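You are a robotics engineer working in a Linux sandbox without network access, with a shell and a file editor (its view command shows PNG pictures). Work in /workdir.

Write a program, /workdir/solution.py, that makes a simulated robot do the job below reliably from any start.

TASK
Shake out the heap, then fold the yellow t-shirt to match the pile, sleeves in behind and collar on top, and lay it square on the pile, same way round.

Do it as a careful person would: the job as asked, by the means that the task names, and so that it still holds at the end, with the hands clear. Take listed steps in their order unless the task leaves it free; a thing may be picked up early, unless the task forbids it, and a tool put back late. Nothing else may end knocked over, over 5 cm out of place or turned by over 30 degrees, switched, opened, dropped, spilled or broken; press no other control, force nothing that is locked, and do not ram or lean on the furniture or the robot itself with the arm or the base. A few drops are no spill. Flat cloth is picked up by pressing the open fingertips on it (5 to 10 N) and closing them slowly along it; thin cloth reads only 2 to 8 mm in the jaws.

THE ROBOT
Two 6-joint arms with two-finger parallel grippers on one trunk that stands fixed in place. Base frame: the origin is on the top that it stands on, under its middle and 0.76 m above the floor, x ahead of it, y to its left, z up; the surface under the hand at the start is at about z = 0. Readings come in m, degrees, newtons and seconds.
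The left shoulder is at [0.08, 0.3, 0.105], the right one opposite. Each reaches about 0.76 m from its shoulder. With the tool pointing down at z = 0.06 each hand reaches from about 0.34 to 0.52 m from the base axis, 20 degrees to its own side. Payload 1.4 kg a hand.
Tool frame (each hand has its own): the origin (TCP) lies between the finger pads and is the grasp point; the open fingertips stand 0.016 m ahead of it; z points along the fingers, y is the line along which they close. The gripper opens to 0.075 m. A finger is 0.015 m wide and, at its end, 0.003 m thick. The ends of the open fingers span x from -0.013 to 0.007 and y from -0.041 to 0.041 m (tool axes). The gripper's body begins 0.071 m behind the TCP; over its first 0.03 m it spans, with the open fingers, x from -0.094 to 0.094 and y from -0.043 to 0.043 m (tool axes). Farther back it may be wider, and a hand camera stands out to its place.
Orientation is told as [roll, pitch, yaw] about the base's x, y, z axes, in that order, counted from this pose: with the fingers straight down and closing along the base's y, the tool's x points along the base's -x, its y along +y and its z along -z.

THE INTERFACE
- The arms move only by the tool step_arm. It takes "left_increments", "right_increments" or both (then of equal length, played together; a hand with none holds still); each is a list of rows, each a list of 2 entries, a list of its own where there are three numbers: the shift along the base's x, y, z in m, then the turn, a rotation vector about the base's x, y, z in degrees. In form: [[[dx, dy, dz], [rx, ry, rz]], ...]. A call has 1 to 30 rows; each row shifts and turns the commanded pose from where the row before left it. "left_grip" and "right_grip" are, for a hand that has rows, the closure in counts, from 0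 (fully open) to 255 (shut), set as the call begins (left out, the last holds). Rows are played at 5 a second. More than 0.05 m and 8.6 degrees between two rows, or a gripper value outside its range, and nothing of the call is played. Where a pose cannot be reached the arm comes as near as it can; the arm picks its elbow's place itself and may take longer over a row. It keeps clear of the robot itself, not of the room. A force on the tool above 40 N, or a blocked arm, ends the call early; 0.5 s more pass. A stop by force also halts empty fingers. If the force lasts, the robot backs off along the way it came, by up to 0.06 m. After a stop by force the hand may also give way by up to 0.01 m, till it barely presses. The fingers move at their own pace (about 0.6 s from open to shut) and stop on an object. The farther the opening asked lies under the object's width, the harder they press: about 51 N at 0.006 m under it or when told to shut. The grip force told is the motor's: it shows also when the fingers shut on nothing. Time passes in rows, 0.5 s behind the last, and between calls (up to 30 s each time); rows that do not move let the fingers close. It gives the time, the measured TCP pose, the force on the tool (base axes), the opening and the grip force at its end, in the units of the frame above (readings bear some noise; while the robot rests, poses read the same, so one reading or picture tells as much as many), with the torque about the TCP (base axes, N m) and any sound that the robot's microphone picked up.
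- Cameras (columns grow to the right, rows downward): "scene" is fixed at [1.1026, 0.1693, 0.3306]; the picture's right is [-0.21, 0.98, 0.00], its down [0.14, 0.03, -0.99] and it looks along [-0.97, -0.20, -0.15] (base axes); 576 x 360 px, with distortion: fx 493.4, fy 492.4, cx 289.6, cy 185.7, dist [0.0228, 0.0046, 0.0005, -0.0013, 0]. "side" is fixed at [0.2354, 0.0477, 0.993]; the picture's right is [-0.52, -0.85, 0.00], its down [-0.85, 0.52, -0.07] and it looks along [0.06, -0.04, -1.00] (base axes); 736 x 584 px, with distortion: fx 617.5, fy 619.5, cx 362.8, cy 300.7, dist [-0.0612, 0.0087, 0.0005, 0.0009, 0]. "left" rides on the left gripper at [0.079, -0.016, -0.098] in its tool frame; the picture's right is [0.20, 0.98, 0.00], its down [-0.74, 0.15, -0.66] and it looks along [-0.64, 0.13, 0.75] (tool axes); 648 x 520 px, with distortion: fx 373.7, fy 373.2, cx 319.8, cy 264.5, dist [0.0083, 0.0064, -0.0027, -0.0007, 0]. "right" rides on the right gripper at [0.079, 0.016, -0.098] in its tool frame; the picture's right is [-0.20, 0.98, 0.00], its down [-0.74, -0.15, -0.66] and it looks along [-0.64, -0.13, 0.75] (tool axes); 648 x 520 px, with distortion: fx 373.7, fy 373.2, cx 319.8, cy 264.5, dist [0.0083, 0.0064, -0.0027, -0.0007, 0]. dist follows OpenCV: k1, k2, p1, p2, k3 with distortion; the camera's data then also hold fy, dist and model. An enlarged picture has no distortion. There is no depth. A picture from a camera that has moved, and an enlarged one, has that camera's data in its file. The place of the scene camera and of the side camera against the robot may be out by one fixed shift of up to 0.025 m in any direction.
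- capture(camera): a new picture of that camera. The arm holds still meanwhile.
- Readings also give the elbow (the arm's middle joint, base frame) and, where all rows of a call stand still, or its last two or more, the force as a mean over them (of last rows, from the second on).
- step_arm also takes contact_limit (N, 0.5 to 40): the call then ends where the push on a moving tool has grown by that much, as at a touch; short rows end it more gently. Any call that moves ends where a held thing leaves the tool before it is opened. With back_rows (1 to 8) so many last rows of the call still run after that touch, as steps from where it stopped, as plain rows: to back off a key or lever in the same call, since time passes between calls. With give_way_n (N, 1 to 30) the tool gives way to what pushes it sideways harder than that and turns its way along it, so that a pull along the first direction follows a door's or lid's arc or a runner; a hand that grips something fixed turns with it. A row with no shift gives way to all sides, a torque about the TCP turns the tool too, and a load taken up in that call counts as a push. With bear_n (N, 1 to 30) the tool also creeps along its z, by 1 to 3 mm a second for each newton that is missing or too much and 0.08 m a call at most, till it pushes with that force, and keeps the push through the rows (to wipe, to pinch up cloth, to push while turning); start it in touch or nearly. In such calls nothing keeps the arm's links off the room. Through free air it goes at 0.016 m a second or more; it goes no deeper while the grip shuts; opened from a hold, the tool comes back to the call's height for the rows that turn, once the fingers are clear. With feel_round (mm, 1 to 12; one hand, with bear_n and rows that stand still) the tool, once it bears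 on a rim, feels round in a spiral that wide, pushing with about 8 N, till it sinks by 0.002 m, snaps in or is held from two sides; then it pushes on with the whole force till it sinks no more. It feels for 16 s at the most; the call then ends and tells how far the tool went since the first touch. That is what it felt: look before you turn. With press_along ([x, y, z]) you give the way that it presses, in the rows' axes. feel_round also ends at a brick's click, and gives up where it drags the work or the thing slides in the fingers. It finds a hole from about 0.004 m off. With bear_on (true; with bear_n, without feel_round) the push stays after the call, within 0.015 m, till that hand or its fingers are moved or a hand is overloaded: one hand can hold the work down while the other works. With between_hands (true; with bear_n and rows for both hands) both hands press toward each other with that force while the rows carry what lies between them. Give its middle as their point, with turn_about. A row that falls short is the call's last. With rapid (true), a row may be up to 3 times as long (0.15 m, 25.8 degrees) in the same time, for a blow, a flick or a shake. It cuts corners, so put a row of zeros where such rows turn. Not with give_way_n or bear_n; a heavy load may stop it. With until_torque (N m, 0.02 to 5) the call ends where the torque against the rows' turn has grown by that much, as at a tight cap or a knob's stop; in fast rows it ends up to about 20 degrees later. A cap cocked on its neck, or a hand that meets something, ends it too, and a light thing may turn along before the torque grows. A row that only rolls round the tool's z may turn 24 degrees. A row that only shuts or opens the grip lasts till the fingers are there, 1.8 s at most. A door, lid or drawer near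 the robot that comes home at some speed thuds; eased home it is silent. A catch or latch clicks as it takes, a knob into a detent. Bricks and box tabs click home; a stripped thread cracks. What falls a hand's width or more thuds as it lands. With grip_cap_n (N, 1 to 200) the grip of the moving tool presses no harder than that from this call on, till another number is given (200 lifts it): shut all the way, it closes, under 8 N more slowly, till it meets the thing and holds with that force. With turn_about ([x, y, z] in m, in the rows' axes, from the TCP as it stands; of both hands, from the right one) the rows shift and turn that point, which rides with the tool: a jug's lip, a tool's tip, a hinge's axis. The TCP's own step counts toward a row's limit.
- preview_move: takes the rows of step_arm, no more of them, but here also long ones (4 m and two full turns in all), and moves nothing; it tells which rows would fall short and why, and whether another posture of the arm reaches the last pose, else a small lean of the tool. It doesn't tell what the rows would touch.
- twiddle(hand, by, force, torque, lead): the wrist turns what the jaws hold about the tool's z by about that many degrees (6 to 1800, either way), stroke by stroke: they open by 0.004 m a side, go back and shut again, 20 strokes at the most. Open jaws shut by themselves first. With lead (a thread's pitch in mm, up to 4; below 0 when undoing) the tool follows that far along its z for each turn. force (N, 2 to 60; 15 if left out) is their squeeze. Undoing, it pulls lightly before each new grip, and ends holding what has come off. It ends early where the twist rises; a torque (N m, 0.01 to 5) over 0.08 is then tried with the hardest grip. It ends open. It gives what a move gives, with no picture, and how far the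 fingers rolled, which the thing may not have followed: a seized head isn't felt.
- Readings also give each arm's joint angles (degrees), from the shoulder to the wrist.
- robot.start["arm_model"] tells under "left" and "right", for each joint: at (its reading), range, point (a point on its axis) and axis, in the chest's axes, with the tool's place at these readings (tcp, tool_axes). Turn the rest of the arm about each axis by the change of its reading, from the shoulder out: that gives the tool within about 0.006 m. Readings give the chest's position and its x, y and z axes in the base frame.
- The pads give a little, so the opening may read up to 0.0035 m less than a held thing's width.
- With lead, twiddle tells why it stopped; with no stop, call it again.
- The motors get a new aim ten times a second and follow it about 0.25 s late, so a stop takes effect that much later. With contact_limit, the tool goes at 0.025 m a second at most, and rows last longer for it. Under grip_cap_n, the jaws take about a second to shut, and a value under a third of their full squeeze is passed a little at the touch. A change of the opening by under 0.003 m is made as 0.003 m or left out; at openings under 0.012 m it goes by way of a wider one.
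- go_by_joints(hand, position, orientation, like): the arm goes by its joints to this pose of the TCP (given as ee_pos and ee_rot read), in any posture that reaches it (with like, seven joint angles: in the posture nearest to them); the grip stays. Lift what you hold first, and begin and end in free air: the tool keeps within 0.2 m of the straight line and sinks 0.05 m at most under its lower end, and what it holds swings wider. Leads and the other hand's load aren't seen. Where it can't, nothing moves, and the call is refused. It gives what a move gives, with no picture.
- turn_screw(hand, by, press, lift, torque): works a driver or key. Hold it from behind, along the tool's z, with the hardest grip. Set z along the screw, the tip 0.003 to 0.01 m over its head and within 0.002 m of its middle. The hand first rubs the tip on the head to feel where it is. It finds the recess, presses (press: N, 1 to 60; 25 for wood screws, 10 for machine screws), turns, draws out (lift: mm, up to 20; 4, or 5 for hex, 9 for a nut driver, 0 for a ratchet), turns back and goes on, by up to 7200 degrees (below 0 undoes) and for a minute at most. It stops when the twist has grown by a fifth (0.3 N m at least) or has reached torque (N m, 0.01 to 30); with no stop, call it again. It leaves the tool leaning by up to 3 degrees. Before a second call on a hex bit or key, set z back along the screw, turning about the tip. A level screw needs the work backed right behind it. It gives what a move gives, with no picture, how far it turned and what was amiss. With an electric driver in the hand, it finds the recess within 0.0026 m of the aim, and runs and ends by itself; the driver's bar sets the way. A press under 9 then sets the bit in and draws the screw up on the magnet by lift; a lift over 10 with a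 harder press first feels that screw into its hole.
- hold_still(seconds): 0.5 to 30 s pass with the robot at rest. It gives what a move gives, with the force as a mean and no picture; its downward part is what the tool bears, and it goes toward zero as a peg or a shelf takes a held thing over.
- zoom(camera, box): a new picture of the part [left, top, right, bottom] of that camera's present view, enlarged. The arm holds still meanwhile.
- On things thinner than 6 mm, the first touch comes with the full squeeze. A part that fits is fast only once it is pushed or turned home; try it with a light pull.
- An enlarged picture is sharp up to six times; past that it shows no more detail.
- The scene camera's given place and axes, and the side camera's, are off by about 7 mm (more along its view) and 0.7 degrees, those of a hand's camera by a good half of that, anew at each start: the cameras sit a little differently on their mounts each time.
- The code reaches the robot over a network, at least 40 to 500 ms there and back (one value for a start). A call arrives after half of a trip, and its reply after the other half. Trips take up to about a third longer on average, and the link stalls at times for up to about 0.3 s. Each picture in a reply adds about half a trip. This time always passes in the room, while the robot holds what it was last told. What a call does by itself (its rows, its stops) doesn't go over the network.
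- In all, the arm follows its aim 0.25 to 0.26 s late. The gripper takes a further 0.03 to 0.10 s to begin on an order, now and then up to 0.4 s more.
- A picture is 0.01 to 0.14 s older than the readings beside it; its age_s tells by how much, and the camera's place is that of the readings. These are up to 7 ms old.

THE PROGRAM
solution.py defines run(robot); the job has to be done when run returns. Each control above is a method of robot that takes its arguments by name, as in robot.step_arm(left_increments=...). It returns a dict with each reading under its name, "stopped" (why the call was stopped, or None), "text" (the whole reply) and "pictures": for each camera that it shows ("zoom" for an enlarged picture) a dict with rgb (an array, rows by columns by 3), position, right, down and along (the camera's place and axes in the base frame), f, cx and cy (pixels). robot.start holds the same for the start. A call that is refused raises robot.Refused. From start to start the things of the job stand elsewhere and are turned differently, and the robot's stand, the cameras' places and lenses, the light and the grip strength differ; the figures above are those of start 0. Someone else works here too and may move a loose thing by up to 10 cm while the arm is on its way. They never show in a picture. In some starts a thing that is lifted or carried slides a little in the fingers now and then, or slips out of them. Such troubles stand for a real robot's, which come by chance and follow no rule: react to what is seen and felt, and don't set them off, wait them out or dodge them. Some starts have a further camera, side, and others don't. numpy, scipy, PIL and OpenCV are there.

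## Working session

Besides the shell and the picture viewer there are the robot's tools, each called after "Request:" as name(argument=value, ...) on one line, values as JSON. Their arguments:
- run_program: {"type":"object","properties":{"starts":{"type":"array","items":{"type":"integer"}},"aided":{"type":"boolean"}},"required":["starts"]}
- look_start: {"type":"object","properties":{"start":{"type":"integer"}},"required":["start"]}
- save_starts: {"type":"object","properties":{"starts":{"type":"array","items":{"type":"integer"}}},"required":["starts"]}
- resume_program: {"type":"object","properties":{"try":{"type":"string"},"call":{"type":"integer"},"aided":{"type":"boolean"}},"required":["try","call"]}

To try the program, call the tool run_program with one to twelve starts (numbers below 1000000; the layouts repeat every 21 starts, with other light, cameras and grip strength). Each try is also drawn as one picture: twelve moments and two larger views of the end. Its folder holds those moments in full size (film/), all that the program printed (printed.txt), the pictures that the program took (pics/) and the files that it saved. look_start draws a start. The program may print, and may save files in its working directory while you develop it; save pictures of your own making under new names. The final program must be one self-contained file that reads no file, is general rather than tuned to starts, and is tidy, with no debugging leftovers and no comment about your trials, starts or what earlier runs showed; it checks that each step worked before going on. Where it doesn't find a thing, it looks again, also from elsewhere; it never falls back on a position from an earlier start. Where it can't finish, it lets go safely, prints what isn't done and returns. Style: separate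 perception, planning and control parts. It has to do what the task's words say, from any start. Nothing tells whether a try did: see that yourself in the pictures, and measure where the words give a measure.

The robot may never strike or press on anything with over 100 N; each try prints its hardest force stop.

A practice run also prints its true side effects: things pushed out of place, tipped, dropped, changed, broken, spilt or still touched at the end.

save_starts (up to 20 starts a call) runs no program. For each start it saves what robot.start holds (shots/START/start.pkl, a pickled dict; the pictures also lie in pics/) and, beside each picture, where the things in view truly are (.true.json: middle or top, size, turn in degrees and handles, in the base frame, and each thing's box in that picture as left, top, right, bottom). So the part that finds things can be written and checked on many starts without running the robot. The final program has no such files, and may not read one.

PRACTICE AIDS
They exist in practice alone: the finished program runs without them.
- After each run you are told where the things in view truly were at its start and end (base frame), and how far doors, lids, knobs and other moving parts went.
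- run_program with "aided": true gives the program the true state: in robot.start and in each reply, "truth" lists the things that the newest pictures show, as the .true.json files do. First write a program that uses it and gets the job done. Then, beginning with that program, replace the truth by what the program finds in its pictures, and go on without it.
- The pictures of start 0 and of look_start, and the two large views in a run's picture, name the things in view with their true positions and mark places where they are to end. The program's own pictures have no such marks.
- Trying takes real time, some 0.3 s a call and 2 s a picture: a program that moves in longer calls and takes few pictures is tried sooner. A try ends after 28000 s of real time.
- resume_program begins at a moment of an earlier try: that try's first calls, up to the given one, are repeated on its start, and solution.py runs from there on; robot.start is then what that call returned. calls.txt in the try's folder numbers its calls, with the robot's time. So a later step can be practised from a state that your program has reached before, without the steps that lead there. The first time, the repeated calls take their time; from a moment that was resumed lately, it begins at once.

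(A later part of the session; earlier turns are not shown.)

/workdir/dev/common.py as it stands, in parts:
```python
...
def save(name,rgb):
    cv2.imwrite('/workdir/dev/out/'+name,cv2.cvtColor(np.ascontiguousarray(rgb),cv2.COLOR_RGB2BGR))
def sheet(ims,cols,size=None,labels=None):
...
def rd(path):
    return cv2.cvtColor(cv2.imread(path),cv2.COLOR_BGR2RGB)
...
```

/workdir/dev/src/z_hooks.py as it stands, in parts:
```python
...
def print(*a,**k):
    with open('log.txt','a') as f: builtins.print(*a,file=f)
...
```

View /workdir/dev/out/m1.png

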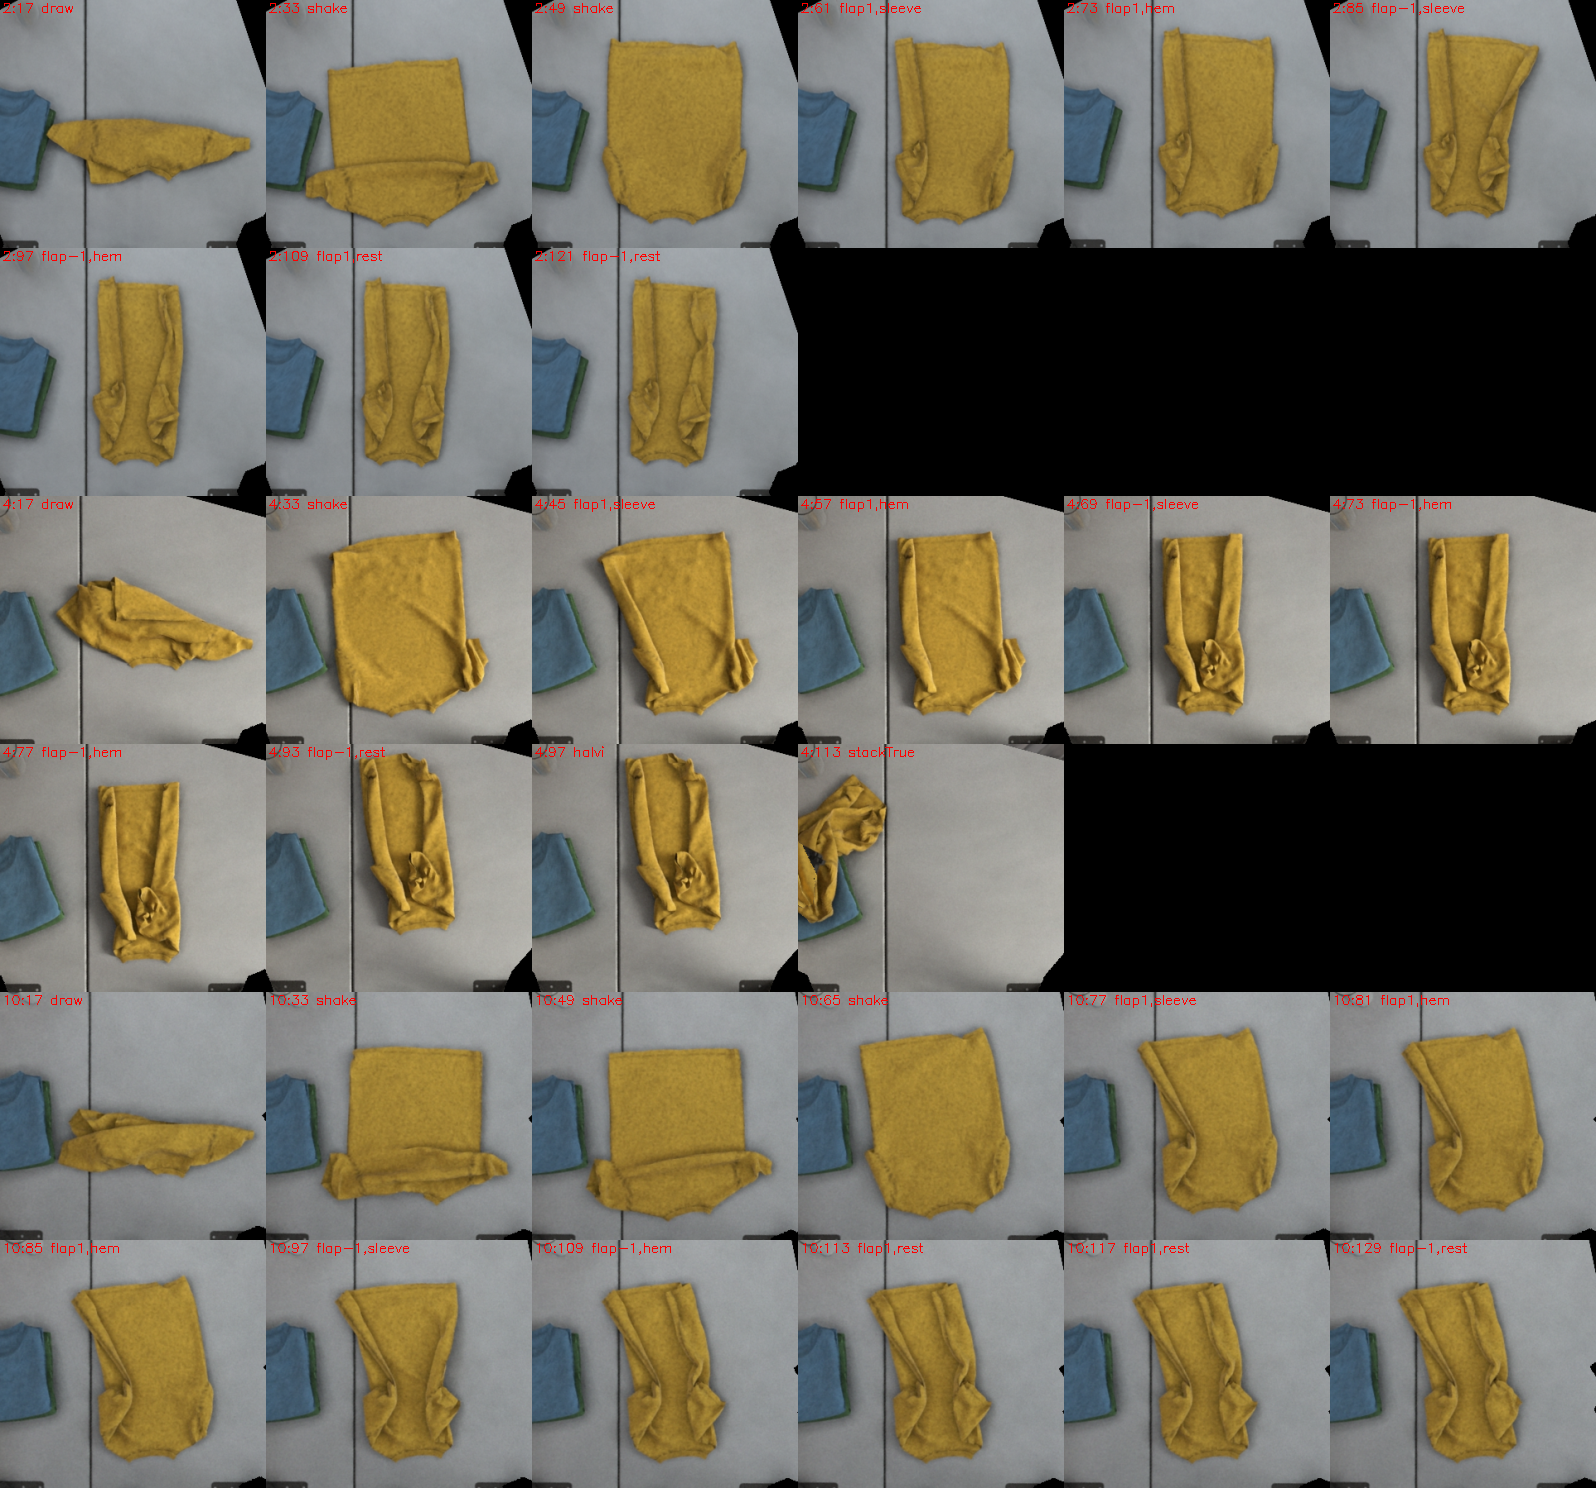

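View /workdir/dev/out/m.png

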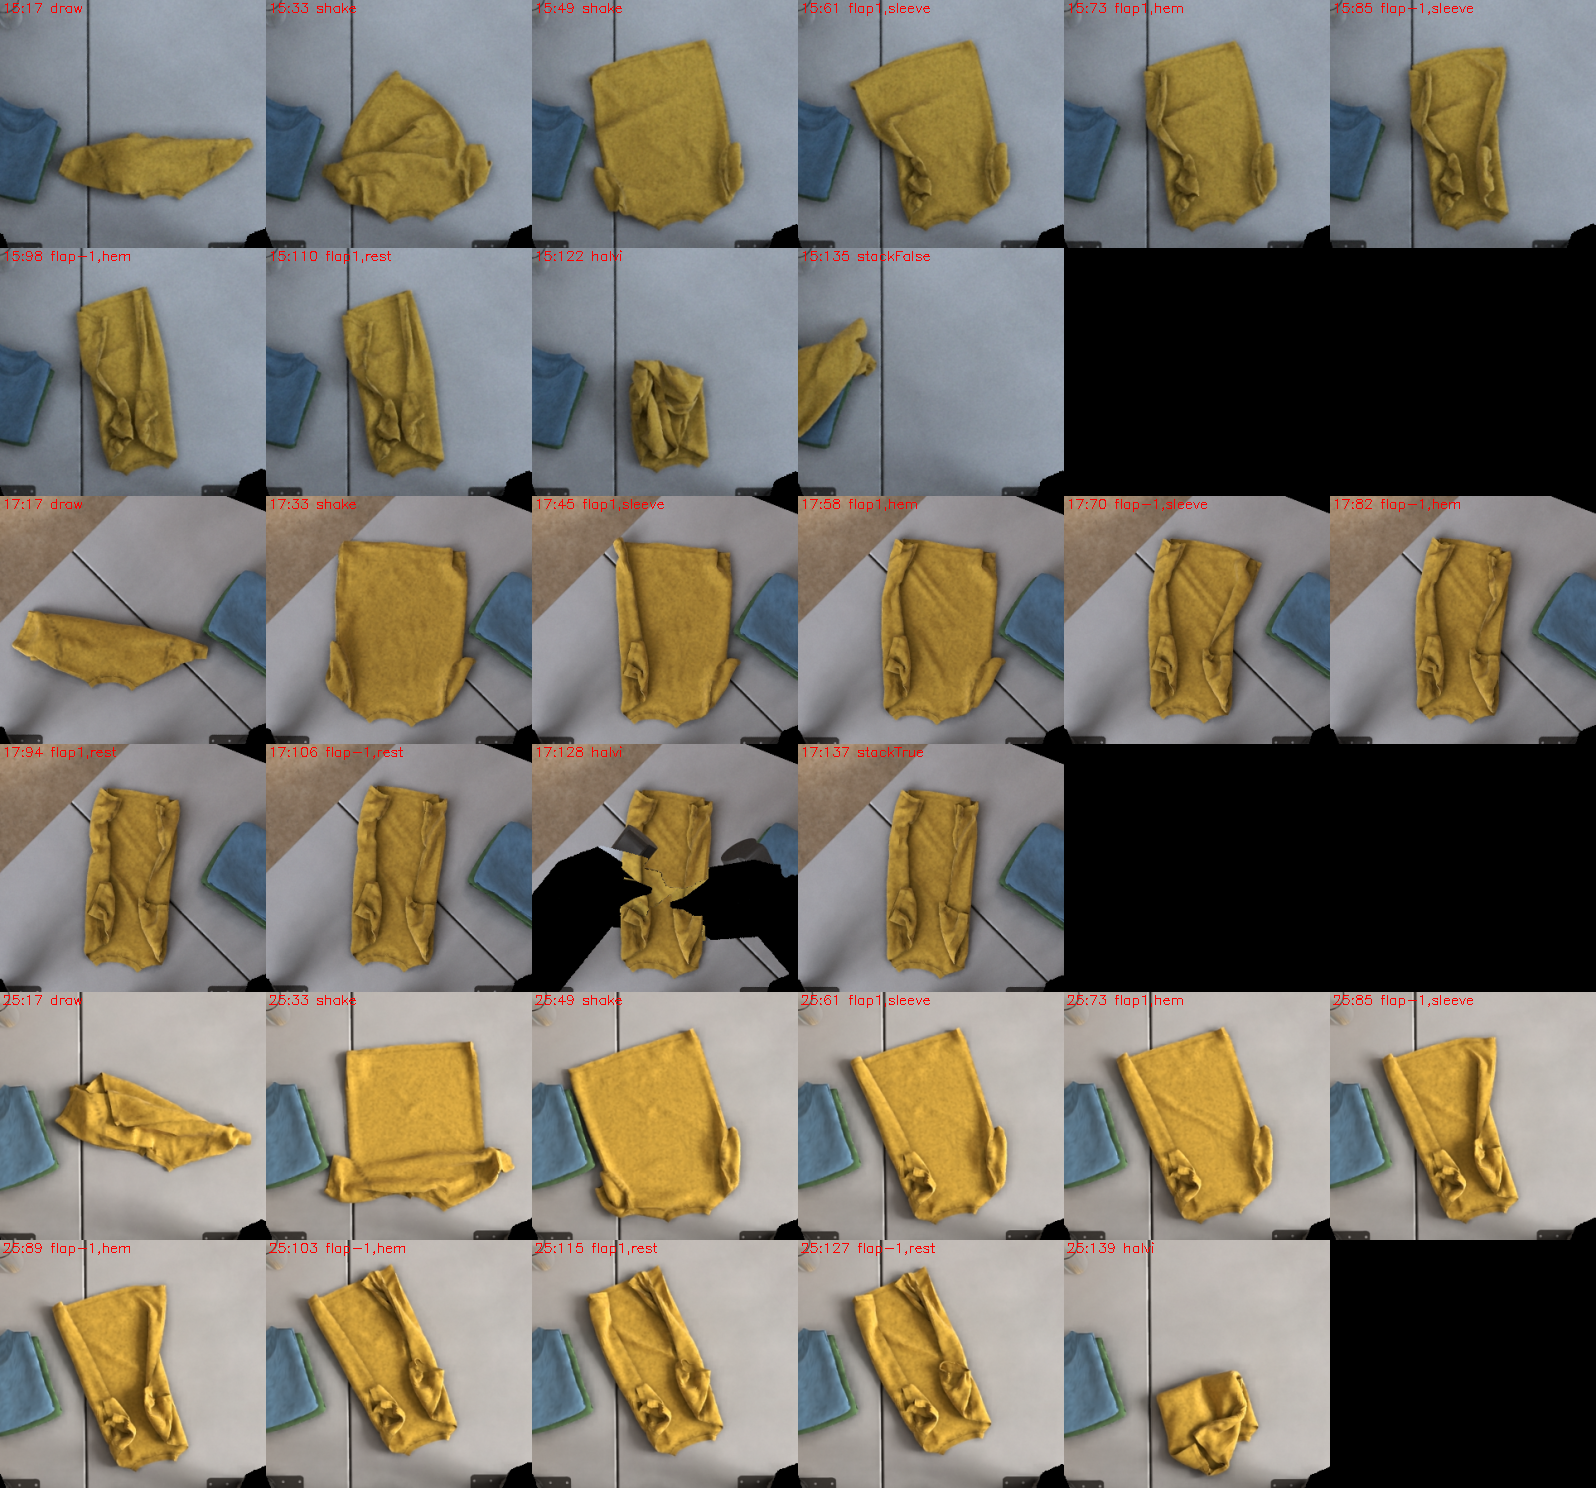

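```bash
cd /workdir/runs; grep -E "STOP|##" 010_start*/log.txt | cut -c1-400 | head -24; echo; grep -E -A4 "plan_flap \(\[-?1,'hem" 010_start10/log.txt 010_start4/log.txt | cut -c1-230 | head -24; cat ../dev/exp7.py | head -60
```

```text
010_start0/log.txt:[53] pinch   t=128.3 w=1186 |l1 [0.2,0.133,0.016] [0,1,10] F[0,0,-1] g0.0 |r1 [0.262,-0.149,0.014] [0,1,10] F[0,1,0] g0.0047 ## ['stopped in row 1 (left hand): the held thing left the tool; the commanded pose is now the measured one'] STOPPED stopped in row 1 (left hand): the held thing left the tool; the commanded pose is now the measured one
010_start10/log.txt:[112] park    t=184.2 w=1529 |l10 [0.354,0.302,0.325] [-15,56,117] F[0,3,3] g0.0 ## ['left hand out of reach, approached as far as the arm can: row 10 (row 10: joint 4 at its end (1 is at the shoulder); short by 0.019 m and 7.0 degrees)'] 
010_start10/log.txt:[116] park    t=190.4 w=1547 |l10 [0.345,0.299,0.334] [-12,57,121] F[1,1,3] g0.0 ## ['left hand out of reach, approached as far as the arm can: row 10 (row 10: joint 4 at its end (1 is at the shoulder); short by 0.01 m and 3.0 degrees)'] 
010_start15/log.txt:[88] pinch   t=146.9 w=1267 |r1 [0.562,-0.101,0.026] [1,-17,10] F[0,1,1] g0.034 ## ['stopped in row 1 (right hand): the force on the tool passed its limit at 40 N (the readings are from after the stop); the commanded pose is now the measured one'] STOPPED stopped in row 1 (right hand): the force on the tool passed its limit at 40 N (the readings are from after the stop); the co
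010_start15/log.txt:[92] pinch   t=152.4 w=1328 |r1 [0.554,-0.102,0.009] [1,-14,11] F[-10,-4,5] g0.0031 ## ["right hand out of reach, approached as far as the arm can: row 1 (row 1: the arm can't take that pose from this posture; short by 0.016 m and 0.0 degrees)"] 
010_start17/log.txt:[111] pinch   t=162.5 w=1233 |l1 [0.138,0.098,0.01] [6,0,37] F[1,0,0] g0.0259 |r1 [0.143,-0.112,0.007] [-6,-5,-48] F[0,-2,2] g0.0259 ## ['stopped in row 1 (left hand): the arm was blocked (hand on the other arm); the commanded pose is now the measured one'] STOPPED stopped in row 1 (left hand): the arm was blocked (hand on the other arm); the commanded pose is now the measured 
010_start17/log.txt:[117] pinch   t=169.6 w=1285 |l1 [0.152,0.09,0.01] [5,-1,37] F[-3,16,5] g0.0259 |r1 [0.15,-0.1,0.007] [-4,-4,-48] F[4,-16,3] g0.0259 ## ['left hand out of reach, approached as far as the arm can: row 1 (row 1: the arm would meet the other arm; short by 0.022 m and 5.0 degrees)', 'right hand out of reach, approached as far as the arm can: row 1 (row 1: the arm would meet the oth
010_start17/log.txt:[120] pinch   t=173.3 w=1319 |l1 [0.154,0.095,0.022] [6,-2,36] F[-2,14,-4] g0.0 |r1 [0.15,-0.094,0.009] [-3,-2,-48] F[-1,-18,-1] g0.001 ## ['right hand out of reach, approached as far as the arm can: row 1 (row 1: the arm would meet the other arm; short by 0.019 m and 0.0 degrees)'] 
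010_start17/log.txt:[123] release t=175.2 w=1348 |l6 [0.176,0.056,0.07] [-3,0,41] F[-1,1,-2] g0.0259 |r6 [0.162,-0.059,0.044] [2,2,-51] F[-2,-2,-2] g0.0259 ## ['right hand out of reach, approached as far as the arm can: row 4 (row 4: the arm would meet the other arm; short by 0.004 m and 0.0 degrees)'] 
010_start17/log.txt:[124] park    t=176.4 w=1358 |l7 [0.283,0.008,0.153] [-17,23,68] F[-2,0,-1] g0.0 |r7 [0.261,-0.023,0.131] [13,22,-70] F[2,2,1] g0.0 ## ['right hand out of reach, approached as far as the arm can: row 4 (row 4: joint 6 at its end (1 is at the shoulder); short by 0.054 m and 12.0 degrees)', 'stopped in row 4 (left hand): the force on the tool passed its limit at 50 N (the reading
010_start17/log.txt:[125] park    t=177.3 w=1360 |l6 [0.292,0.004,0.162] [-19,24,68] F[0,-2,1] g0.0 |r6 [0.274,-0.014,0.141] [17,24,-69] F[0,1,1] g0.0 ## ['stopped in row 2 (right hand): the force on the tool passed its limit at 42 N (the readings are from after the stop) (hand on the other arm); the commanded pose is now the measured one'] STOPPED stopped in row 2 (right hand): the force on the t
010_start17/log.txt:[129] park    t=179.4 w=1367 |l6 [0.303,-0.002,0.177] [-22,25,67] F[3,-3,3] g0.0 |r6 [0.285,-0.011,0.155] [20,25,-68] F[0,1,0] g0.0 ## ['stopped in row 2 (right hand): the force on the tool passed its limit at 48 N (the readings are from after the stop) (hand on the other arm); the commanded pose is now the measured one'] STOPPED stopped in row 2 (right hand): the force on the 
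010_start17/log.txt:[130] park    t=180.3 w=1368 |l5 [0.308,-0.005,0.184] [-23,26,67] F[0,-1,-1] g0.0 |r5 [0.293,-0.009,0.164] [22,25,-67] F[-1,0,-1] g0.0 ## ['stopped in row 2 (right hand): the force on the tool passed its limit at 44 N (the readings are from after the stop) (hand on the other arm); the commanded pose is now the measured one'] STOPPED stopped in row 2 (right hand): the force on t
010_start17/log.txt:[135] hover   t=188.2 w=1382 |r9 [0.271,-0.107,0.185] [-12,-2,94] F[-2,-4,-4] g0.0554 ## ['right hand out of reach, approached as far as the arm can: row 5 (row 5: the arm would meet the other arm; short by 0.007 m and 1.0 degrees)'] 
010_start2/log.txt:[67] pinch   t=124.1 w=1121 |l1 [0.598,0.04,0.022] [-3,-30,0] F[1,-1,1] g0.0031 ## ["left hand out of reach, approached as far as the arm can: row 1 (row 1: the arm can't take that pose from this posture; short by 0.014 m and 4.0 degrees)"] 
010_start25/log.txt:[92] pinch   t=150.9 w=1260 |r2 [0.566,-0.079,0.045] [1,-21,19] F[-8,-3,-1] g0.0341 ## ["right hand out of reach, approached as far as the arm can: row 1 (row 1: the arm can't take that pose from this posture; short by 0.013 m and 1.0 degrees)"] 
010_start25/log.txt:[93] pinch   t=151.7 w=1268 |r1 [0.556,-0.085,0.025] [1,-18,19] F[-33,-14,-5] g0.0341 ## ["right hand out of reach, approached as far as the arm can: row 1 (row 1: the arm can't take that pose from this posture; short by 0.042 m and 3.0 degrees)"] 
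010_start25/log.txt:[94] pinch   t=152.6 w=1275 |r4 [0.546,-0.089,0.01] [1,-14,19] F[7,3,0] g0.0341 ## ['stopped in row 2 (right hand): the force on the tool passed its limit at 40 N (the readings are from after the stop); the commanded pose is now the measured one'] STOPPED stopped in row 2 (right hand): the force on the tool passed its limit at 40 N (the readings are from after the stop); the co
010_start25/log.txt:[96] pinch   t=156.3 w=1307 |r1 [0.554,-0.086,0.019] [1,-16,19] F[-30,-14,0] g0.0022 ## ["right hand out of reach, approached as far as the arm can: row 1 (row 1: the arm can't take that pose from this posture; short by 0.006 m and 0.0 degrees)"] 
010_start25/log.txt:[97] carry   t=157.2 w=1315 |r8 [0.549,-0.086,0.013] [1,-15,19] F[-11,-5,0] g0.0022 ## ['stopped in row 2 (right hand): the force on the tool passed its limit at 40 N (the readings are from after the stop); the commanded pose is now the measured one'] STOPPED stopped in row 2 (right hand): the force on the tool passed its limit at 40 N (the readings are from after the stop); th
010_start4/log.txt:[80] pinch   t=131.3 w=1109 |r1 [0.583,-0.113,0.029] [1,-21,6] F[-5,-1,6] g0.0339 ## ["right hand out of reach, approached as far as the arm can: row 1 (row 1: the arm can't take that pose from this posture; short by 0.024 m and 0.0 degrees)"] 
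010_start4/log.txt:[81] pinch   t=132.1 w=1116 |r1 [0.572,-0.117,0.006] [0,-16,6] F[1,1,-3] g0.0339 ## ["right hand out of reach, approached as far as the arm can: row 1 (row 1: the arm can't take that pose from this posture; short by 0.021 m and 1.0 degrees)"] 
010_start4/log.txt:[84] pinch   t=137.8 w=1179 |r1 [0.591,-0.112,0.016] [1,-21,6] F[-1,0,5] g0.003 ## ["right hand out of reach, approached as far as the arm can: row 1 (row 1: the arm can't take that pose from this posture; short by 0.023 m and 0.0 degrees)"] 
010_start4/log.txt:[91] park    t=145.8 w=1239 |r7 [0.532,-0.311,0.441] [49,55,-86] F[2,-2,4] g0.0 ## ['stopped in row 7 (right hand): the arm was blocked; the commanded pose is now the measured one'] STOPPED stopped in row 7 (right hand): the arm was blocked; the commanded pose is now the measured one

010_start10/log.txt:    plan_flap ([1,'hem'],({'left': [0.538,0.1,0.0,9.136,16.0,0.0]},'->',{'left': [0.544,0.066,0.012,9.136,16.0,0.0]}))
010_start10/log.txt-[78] hover   t=138.2 w=1252 |l13 [0.546,0.099,0.046] [-2,-17,10] F[5,-2,0] g0.0339  
010_start10/log.txt-[79] pic left
010_start10/log.txt-    offset_seen [[0.048,0.01],0.0017]
010_start10/log.txt-[80] park    t=140.9 w=1265 |l10 [0.348,0.296,0.342] [-7,56,130] F[1,0,3] g0.0  
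--
010_start10/log.txt:    plan_flap ([1,'hem'],({'left': [0.53,0.102,0.0,9.136,14.0,0.0]},'->',{'left': [0.536,0.062,0.012,9.136,14.0,0.0]}))
010_start10/log.txt-[82] hover   t=144.4 w=1274 |l12 [0.542,0.098,0.051] [-3,-16,10] F[5,-1,0] g0.0339  
010_start10/log.txt-[83] pic left
010_start10/log.txt-    offset_seen [[0.05,0.0],0.0016]
010_start10/log.txt-[84] park    t=147.1 w=1285 |l10 [0.343,0.3,0.342] [-8,57,128] F[2,1,3] g0.0  
--
010_start10/log.txt:    plan_flap ([-1,'hem'],({'right': [0.556,-0.144,0.0,9.136,14.0,0.0]},'->',{'right': [0.541,-0.051,0.012,9.136,14.0,0.0]}))
010_start10/log.txt-[98] hover   t=165.4 w=1402 |r9 [0.556,-0.138,0.052] [1,-16,9] F[5,1,0] g0.0339  
010_start10/log.txt-[99] pic right
010_start10/log.txt-    offset_seen [[-0.006,0.01],0.0009]
010_start10/log.txt-[100] pinch   t=166.4 w=1409 |r1 [0.548,-0.139,0.013] [0,-14,9] F[11,3,2] g0.0339  
--
010_start4/log.txt:    plan_flap ([1,'hem'],({'left': [0.522,0.116,0.0,5.995,10.0,0.0]},'->',{'left': [0.53,0.04,0.012,5.995,10.0,0.0]}))
010_start4/log.txt-[46] hover   t=80.2 w=704 |l13 [0.519,0.118,0.054] [-1,-11,6] F[-8,2,-1] g0.0339  
010_start4/log.txt-[47] pic left
010_start4/log.txt-    offset_seen [[0.0,-0.012],0.0006]
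010_start4/log.txt-[48] pinch   t=81.1 w=711 |l1 [0.516,0.103,0.011] [0,-10,6] F[5,-2,3] g0.0339  
--
def fk(hand,q):
    q1,q2,q4,q5,q6,q7=q
    e=math.radians(q4-13.75); a2=math.radians(q2)
    u=0.264*math.sin(a2)+0.2522*math.sin(a2+e); v=0.264*math.cos(a2)+0.2522*math.cos(a2+e)
    pitch=q5-90+q2+q4; a=math.radians(pitch)
    r=u+0.074*math.cos(a)+0.02; z=v-0.074*math.sin(a)+0.105
    W=P3(BASE[hand]+r*unit(q1),z)
    c,s=math.cos(math.radians(q7)),math.sin(math.radians(q7))
    Q=A([[1,0,0],[0,c,-s],[0,s,c]])@A([[0,0,1],[0,1,0],[-1,0,0]])
    R=Rz(q1)@Ry(pitch)@Rz(q6)@Q
    return W+R@(TIP+A([0.044,0,0.1663])),R
def inc(a,b): return [((b[0]-b[1]@TIP)-(a[0]-a[1]@TIP)).tolist(),Rot.from_matrix(b[1]@a[1].T).as_rotvec(degrees=True).tolist()]
def joints(b,goal,n,**kw):
    rows={}
    for h,q in goal.items():
        cur=b.pose(h); q0=A([0,25,75,80,0,0.]) if ik(h,*cur) is None else ik(h,*cur); rows[h]=[]
        for i in range(1,n+1):
            nx=fk(h,q0+(A(q)-q0)*i/n); rows[h].append(inc(cur,nx)); cur=nx
    b.step(rows,'joints',**kw)
def preview(b,seq,tag):
    rows={}
    for h,l in seq.items():
        cur=b.pose(h); rows[h+'_increments']=[]
        for p in l: rows[h+'_increments'].append(inc(cur,p)); cur=p
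    try:
        r=b.r.preview_move(**rows); print(tag,'::',r['text'].replace('\n',' / '), [k for k in r])
    except b.r.Refused as e: print(tag,'REFUSED',e)
def run(robot):
    b=Bot(robot); c=A(b.truth['yellow t-shirt']['centre']); key=(round(c[0]*1000),round(c[1]*1000))
    M=A([-1,1,1,1,-1,-1]); q=A([34,-16,92,82,-53,-112.])
    if key==(204,36):
        for hd,tl in ((0,0),(0,-20),(0,20),(90,0),(90,20),(90,-20),(180,0),(180,20),(45,0),(135,0)):
            for y in (-0.2,-0.15,-0.1,-0.05,0,0.05,0.1):
                xs=np.arange(0.28,0.05,-0.02)
                preview(b,{'right':[(A([0.28,y,0.1]),ori(hd/2+20,0))]+[(A([x,y,0.01]),ori(hd,tl)) for x in xs]},f'ONE h{hd} t{tl} y{y}')
    if key==(205,66):
        for x in (0.15,0.2,0.25,0.3,0.4,0.5,0.55):
            for hd,tl in ((0,0),(0,15),(0,30),(45,0),(90,0),(90,20),(-45,0)):
                preview(b,{h:[(A([x,SIDE[h]*s/2,0.02]),ori(-SIDE[h]*hd,tl)) for s in np.arange(0.36,0.07,-0.02)] for h in BASE},f'TWO x{x} h{hd} t{tl}')
        for z,tl in ((0.3,40),(0.45,70)):
            for x in (0.4,0.55):
                preview(b,{h:[(A([x,SIDE[h]*s/2,z]),ori(0,tl)) for s in np.arange(0.36,0.07,-0.02)] for h in BASE},f'TWO x{x} z{z} t{tl}')
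    joints(b,{'left':q,'right':q*M},10,rapid=True,left_grip=255,right_grip=255)
    for cam in ('left','right','side'): b.cap(cam)
    q2=A([20,-16,92,82,-20,-112.])
    joints(b,{'left':q2,'right':q2*M},4,rapid=True)
    for cam in ('left','right'): b.cap(cam)
    q3=A([0,-25,110,82,0,0.])
    joints(b,{'left':q3,'right':q3*M},8,rapid=True)
    for cam in ('left','right'): b.cap(cam)
    import json; json.dump(b.truth,open('truth.json','w'))
```

```bash
cd /workdir/runs; ls 010_start17/film 010_start25/film | tr '\n' ' '; ls 010_start17/pics | grep -E "scene.png" | tr '\n' ' '; ls 010_start25/ | grep pre; cd ../dev; python3 - <<'E'
from common import *
import glob
a=sorted(glob.glob('../runs/010_start17/film/*.png')); s=sorted(glob.glob('../runs/010_start17/pics/*scene.png')); sd=sorted(glob.glob('../runs/010_start17/pics/*side.png'))
s25=sorted(glob.glob('../runs/010_start25/pics/*side.png'))
print(a[-3:],s[-3:],sd[-4:],s25[-2:])
save('m.png',sheet([rd(a[0]),rd(a[-2]),rd(sd[-3]),rd(s25[-2])],2,(800,560)))
E
```

```text
010_start17/film: 00_0s.png 01_19s.png 02_41s.png 03_53s.png 04_68s.png 05_85s.png 06_105s.png 07_120s.png 08_136s.png 09_153s.png 10_174s.png 11_192s.png  010_start25/film: 00_0s.png 01_25s.png 02_43s.png 03_56s.png 04_81s.png 05_92s.png 06_111s.png 07_126s.png 08_151s.png 09_180s.png 10_197s.png 11_225s.png 000_scene.png 017_scene.png 034_scene.png 038_scene.png 052_scene.png 067_scene.png 082_scene.png 096_scene.png 110_scene.png 124_scene.png 145_scene.png 162_scene.png pre_013.png
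pre_029.png
pre_045.png
pre_057.png
pre_069.png
pre_081.png
pre_099.png
pre_111.png
pre_123.png
pre_135.png
['../runs/010_start17/film/09_153s.png', '../runs/010_start17/film/10_174s.png', '../runs/010_start17/film/11_192s.png'] ['../runs/010_start17/pics/124_scene.png', '../runs/010_start17/pics/145_scene.png', '../runs/010_start17/pics/162_scene.png'] ['../runs/010_start17/pics/127_side.png', '../runs/010_start17/pics/144_side.png', '../runs/010_start17/pics/149_side.png', '../runs/010_start17/pics/161_side.png'] ['../runs/010_start25/pics/161_side.png', '../runs/010_start25/pics/165_side.png']
```

View /workdir/dev/out/m.png

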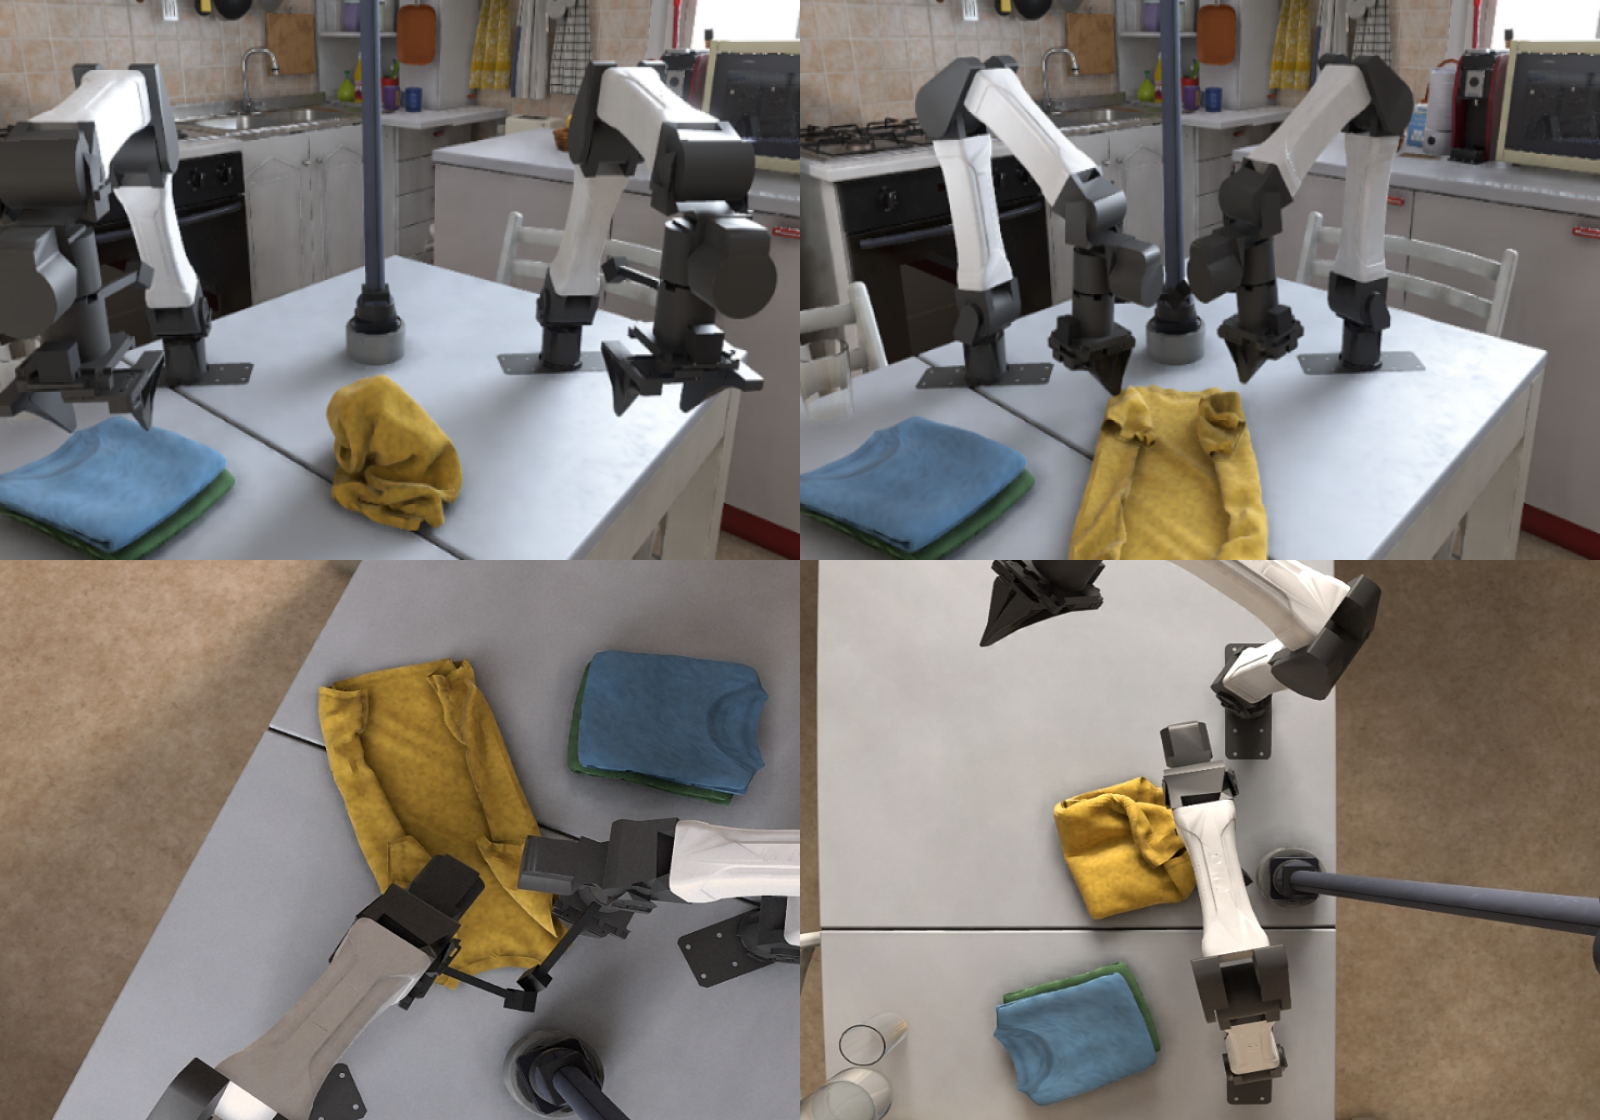

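```bash
cd /workdir/dev; wc -l src/*.py; cat src/a_geometry.py
```

```text
  189 src/a_geometry.py
  474 src/b_perception.py
  247 src/c_planning.py
  210 src/d_control.py
  104 src/e_job.py
   76 src/z_hooks.py
 1300 total
"""Shake out a heaped t-shirt, fold it like those on the pile and lay it on the pile.

The parts, in order: geometry, the arms' model, perception, planning, control and the job.
Lengths are in metres and angles in degrees, in the base frame unless told otherwise.
"""
import itertools
import math
from collections import namedtuple

import cv2
import numpy as np
from scipy import ndimage, optimize
from scipy.spatial.transform import Rotation


# ======================================================================================
# Geometry
# ======================================================================================

def vec(*values):
    return np.array(values, float)


def unit(angle):
    return vec(math.cos(math.radians(angle)), math.sin(math.radians(angle)))


def angle_of(v):
    return math.degrees(math.atan2(v[1], v[0]))


def wrap(angle):
    return (angle + 180.0) % 360.0 - 180.0


def at(xy, z):
    return vec(xy[0], xy[1], z)


def norm(v):
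    return np.linalg.norm(v, axis=-1)


def about(axis, angle):
    """Rotation matrices about x, y or z (0, 1, 2), one for each angle."""
    a = np.radians(np.asarray(angle, float))
    i, j = (axis + 1) % 3, (axis + 2) % 3
    m = np.zeros(a.shape + (3, 3))
    m[..., axis, axis] = 1
    m[..., i, i] = m[..., j, j] = np.cos(a)
    m[..., j, i] = np.sin(a)
    m[..., i, j] = -np.sin(a)
    return m


def resample(points, step):
    """Evenly spaced points along a polyline."""
    points = np.asarray(points, float)
    run_length = np.r_[0, np.cumsum(norm(np.diff(points, axis=0)))]
    s = np.linspace(0, run_length[-1], max(2, int(run_length[-1] / step) + 1))
    return np.stack([np.interp(s, run_length, c) for c in points.T], -1)


class Frame:
    """A place and a direction on the table: u runs along the direction, t to its left."""

    def __init__(self, origin, angle):
        self.origin, self.angle = np.asarray(origin, float), float(angle)
        self.axes = np.stack([unit(angle), unit(angle + 90)])

    def world(self, ut):
        return self.origin + np.asarray(ut, float) @ self.axes

    def local(self, xy):
        return (np.asarray(xy, float) - self.origin) @ self.axes.T


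# ======================================================================================
# The arms' model
# ======================================================================================

HANDS = ("left", "right")
SIDE = {"left": 1, "right": -1}
BASE = {hand: vec(0.06, 0.3 * SIDE[hand]) for hand in HANDS}
POST = vec(-0.04, 0)
DOWN = np.diag([-1.0, 1.0, -1.0])
TIP = vec(-0.003, 0, 0.016)                 # the fingertips, from the TCP (tool axes)
CAMERA, CAMERA_SLANT = vec(0.082, 0, -0.114), 40     # from the fingertips; its lean toward them
WRIST_TO_TIP = vec(0.041, 0, 0.1823)
SHOULDER, UPPER_ARM, FOREARM, WRIST_LINK, ELBOW_BEND = (0.02, 0.105), 0.264, 0.2522, 0.074, 13.75
FULL_REACH = 0.71
JOINT_LIMITS = np.array([[-140, 140], [-80, 118], [24, 170], [-88, 88], [-88, 88], [-118, 118]])
LOOK_JOINTS = {"left": vec(34, -16, 92, 82, -53, -112), "right": vec(-34, -16, 92, 82, 53, 112)}

Pose = namedtuple("Pose", "tip rot")


def attitude(heading, tilt=0.0, roll=0.0):
    """The tool's axes. The fingers close across the heading; tilt leans them along it."""
    return about(2, heading) @ about(1, -np.asarray(tilt)) @ about(0, roll) @ DOWN


def bearing(hand, point):
    return angle_of(point[:2] - BASE[hand])


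def joints_for(hand, tip, rot):
    """Joint angles for one pose or an array of them, and how far they are from their limits."""
    wrist = tip - rot @ WRIST_TO_TIP
    dx, dy = wrist[..., 0] - BASE[hand][0], wrist[..., 1] - BASE[hand][1]
    swing, radius = np.degrees(np.arctan2(dy, dx)), np.hypot(dx, dy)
    local = about(2, -swing) @ rot
    yaw = np.degrees(np.arcsin(np.clip(local[..., 1, 2], -1, 1)))
    pitch = np.arctan2(-local[..., 2, 2], local[..., 0, 2])
    rest = about(2, -yaw) @ about(1, -np.degrees(pitch)) @ local
    roll = np.degrees(np.arctan2(rest[..., 2, 1], rest[..., 1, 1]))
    out = radius - WRIST_LINK * np.cos(pitch) - SHOULDER[0]
    up = wrist[..., 2] + WRIST_LINK * np.sin(pitch) - SHOULDER[1]
    cosine = (out ** 2 + up ** 2 - UPPER_ARM ** 2 - FOREARM ** 2) / (2 * UPPER_ARM * FOREARM)
    bend = np.arccos(np.clip(cosine, -1, 1))
    shoulder = np.degrees(np.arctan2(out, up)
                          - np.arctan2(FOREARM * np.sin(bend), UPPER_ARM + FOREARM * np.cos(bend)))
    elbow = np.degrees(bend) + ELBOW_BEND
    q = np.stack([swing, shoulder, elbow, np.degrees(pitch) + 90 - shoulder - elbow, yaw, roll], -1)
    margin = np.minimum(q - JOINT_LIMITS[:, 0], JOINT_LIMITS[:, 1] - q).min(-1)
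    margin = np.where(cosine > 1, -15 - 50 * (cosine - 1), margin)
    return q, np.where(radius < 0.07, -99.0, margin)


def skeleton(hand, q):
    """The pose at these joint angles, and the shoulder, the elbow and the wrist's two joints."""
    swing, shoulder, elbow, flex, yaw, roll = q
    pitch = flex - 90 + shoulder + elbow
    chain = np.cumsum([SHOULDER, UPPER_ARM * unit(90 - shoulder),
                       FOREARM * unit(90 - shoulder - elbow + ELBOW_BEND),
                       WRIST_LINK * unit(-pitch)], axis=0)
    points = np.array([at(BASE[hand] + out * unit(swing), up) for out, up in chain])
    rot = about(2, swing) @ about(1, pitch) @ about(2, yaw) @ about(0, roll) @ about(1, 90)
    return Pose(points[-1] + rot @ WRIST_TO_TIP, rot), points


def strain(hand, tip, rot, floor=0.0):
    """Zero for a pose that is well in reach, with the gripper's body clear of the arm's own foot,
    of the post between the arms and of what lies under it; else how far the pose is from that."""
    camera = tip + rot @ CAMERA
    body = tip + rot @ vec(-0.02, 0, -0.12)
    lowest = tip[..., 2] - 0.087 * rot[..., 2, 2] - 0.094 * np.abs(rot[..., 2, 0]) - 0.043 * np.abs(rot[..., 2, 1])
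    intrusion = np.maximum.reduce([0.125 - norm(camera[..., :2] - BASE[hand]),
                                   0.16 - norm(body[..., :2] - BASE[hand]),
                                   0.085 - norm(camera[..., :2] - POST),
                                   0.13 - norm(body[..., :2] - POST),
                                   floor + 0.004 - lowest])
    return np.maximum(4 - joints_for(hand, tip, rot)[1], 0) + 300 * np.maximum(intrusion, 0)


def leant(hand, tip, rot):
    """The pose, with the tool leant toward or away from the arm's foot by as little as it needs."""
    if joints_for(hand, tip, rot)[1] >= 4:
        return Pose(tip, rot)
    b = bearing(hand, tip)
    leans = np.arange(-40, 141.0)
    rots = about(2, b) @ about(1, -leans) @ about(2, -b) @ rot
    return Pose(tip, rots[(np.minimum(joints_for(hand, tip, rots)[1], 4) - 0.01 * np.abs(leans)).argmax()])


def highest(hand, place, wished):
    """The wished height, or as much of it as the arm reaches over that place."""
    out = norm(place - BASE[hand]) - SHOULDER[0]
    return min(wished, SHOULDER[1] + math.sqrt(max(FULL_REACH ** 2 - (out + 0.02) ** 2, 0.0)))


def finger_bodies(pose, opening):
    """Points whose convex hulls hold the two fingers and the front of the gripper."""
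    sections = ((0.0185, (-0.013, 0.009), 0.005), (-0.05, (-0.022, 0.019), 0.021), (-0.07, (-0.025, 0.021), 0.024))
    parts = [[(x, side * (opening / 2 + y), z) for z, xs, wide in sections for x in xs for y in (-0.002, wide)]
             for side in (1, -1)]
    parts.append([(x, y, z) for x in (-0.02, 0.024) for y in (-0.047, 0.047) for z in (-0.069, -0.085)])
    return [pose.tip + (np.array(part) - TIP) @ pose.rot.T for part in parts]


def arm_bodies(hand, pose):
    """Points whose convex hulls hold an arm's links, its gripper and its camera."""
    shoulder, elbow, flex, wrist = skeleton(hand, joints_for(hand, *pose)[0])[1]
    palm, camera = (pose.tip + pose.rot @ p for p in (vec(0, 0, -0.1), CAMERA))
    ball = np.array([d for d in np.ndindex(3, 3, 3) if d != (1, 1, 1)]) - 1.0
    ball /= norm(ball)[:, None]
    links = ((shoulder, elbow, 0.06), (elbow, flex, 0.06), (flex, wrist, 0.06), (wrist, palm, 0.065),
             (palm, camera, 0.03))
    return [np.vstack([start + radius * ball, end + radius * ball]) for start, end, radius in links]
```

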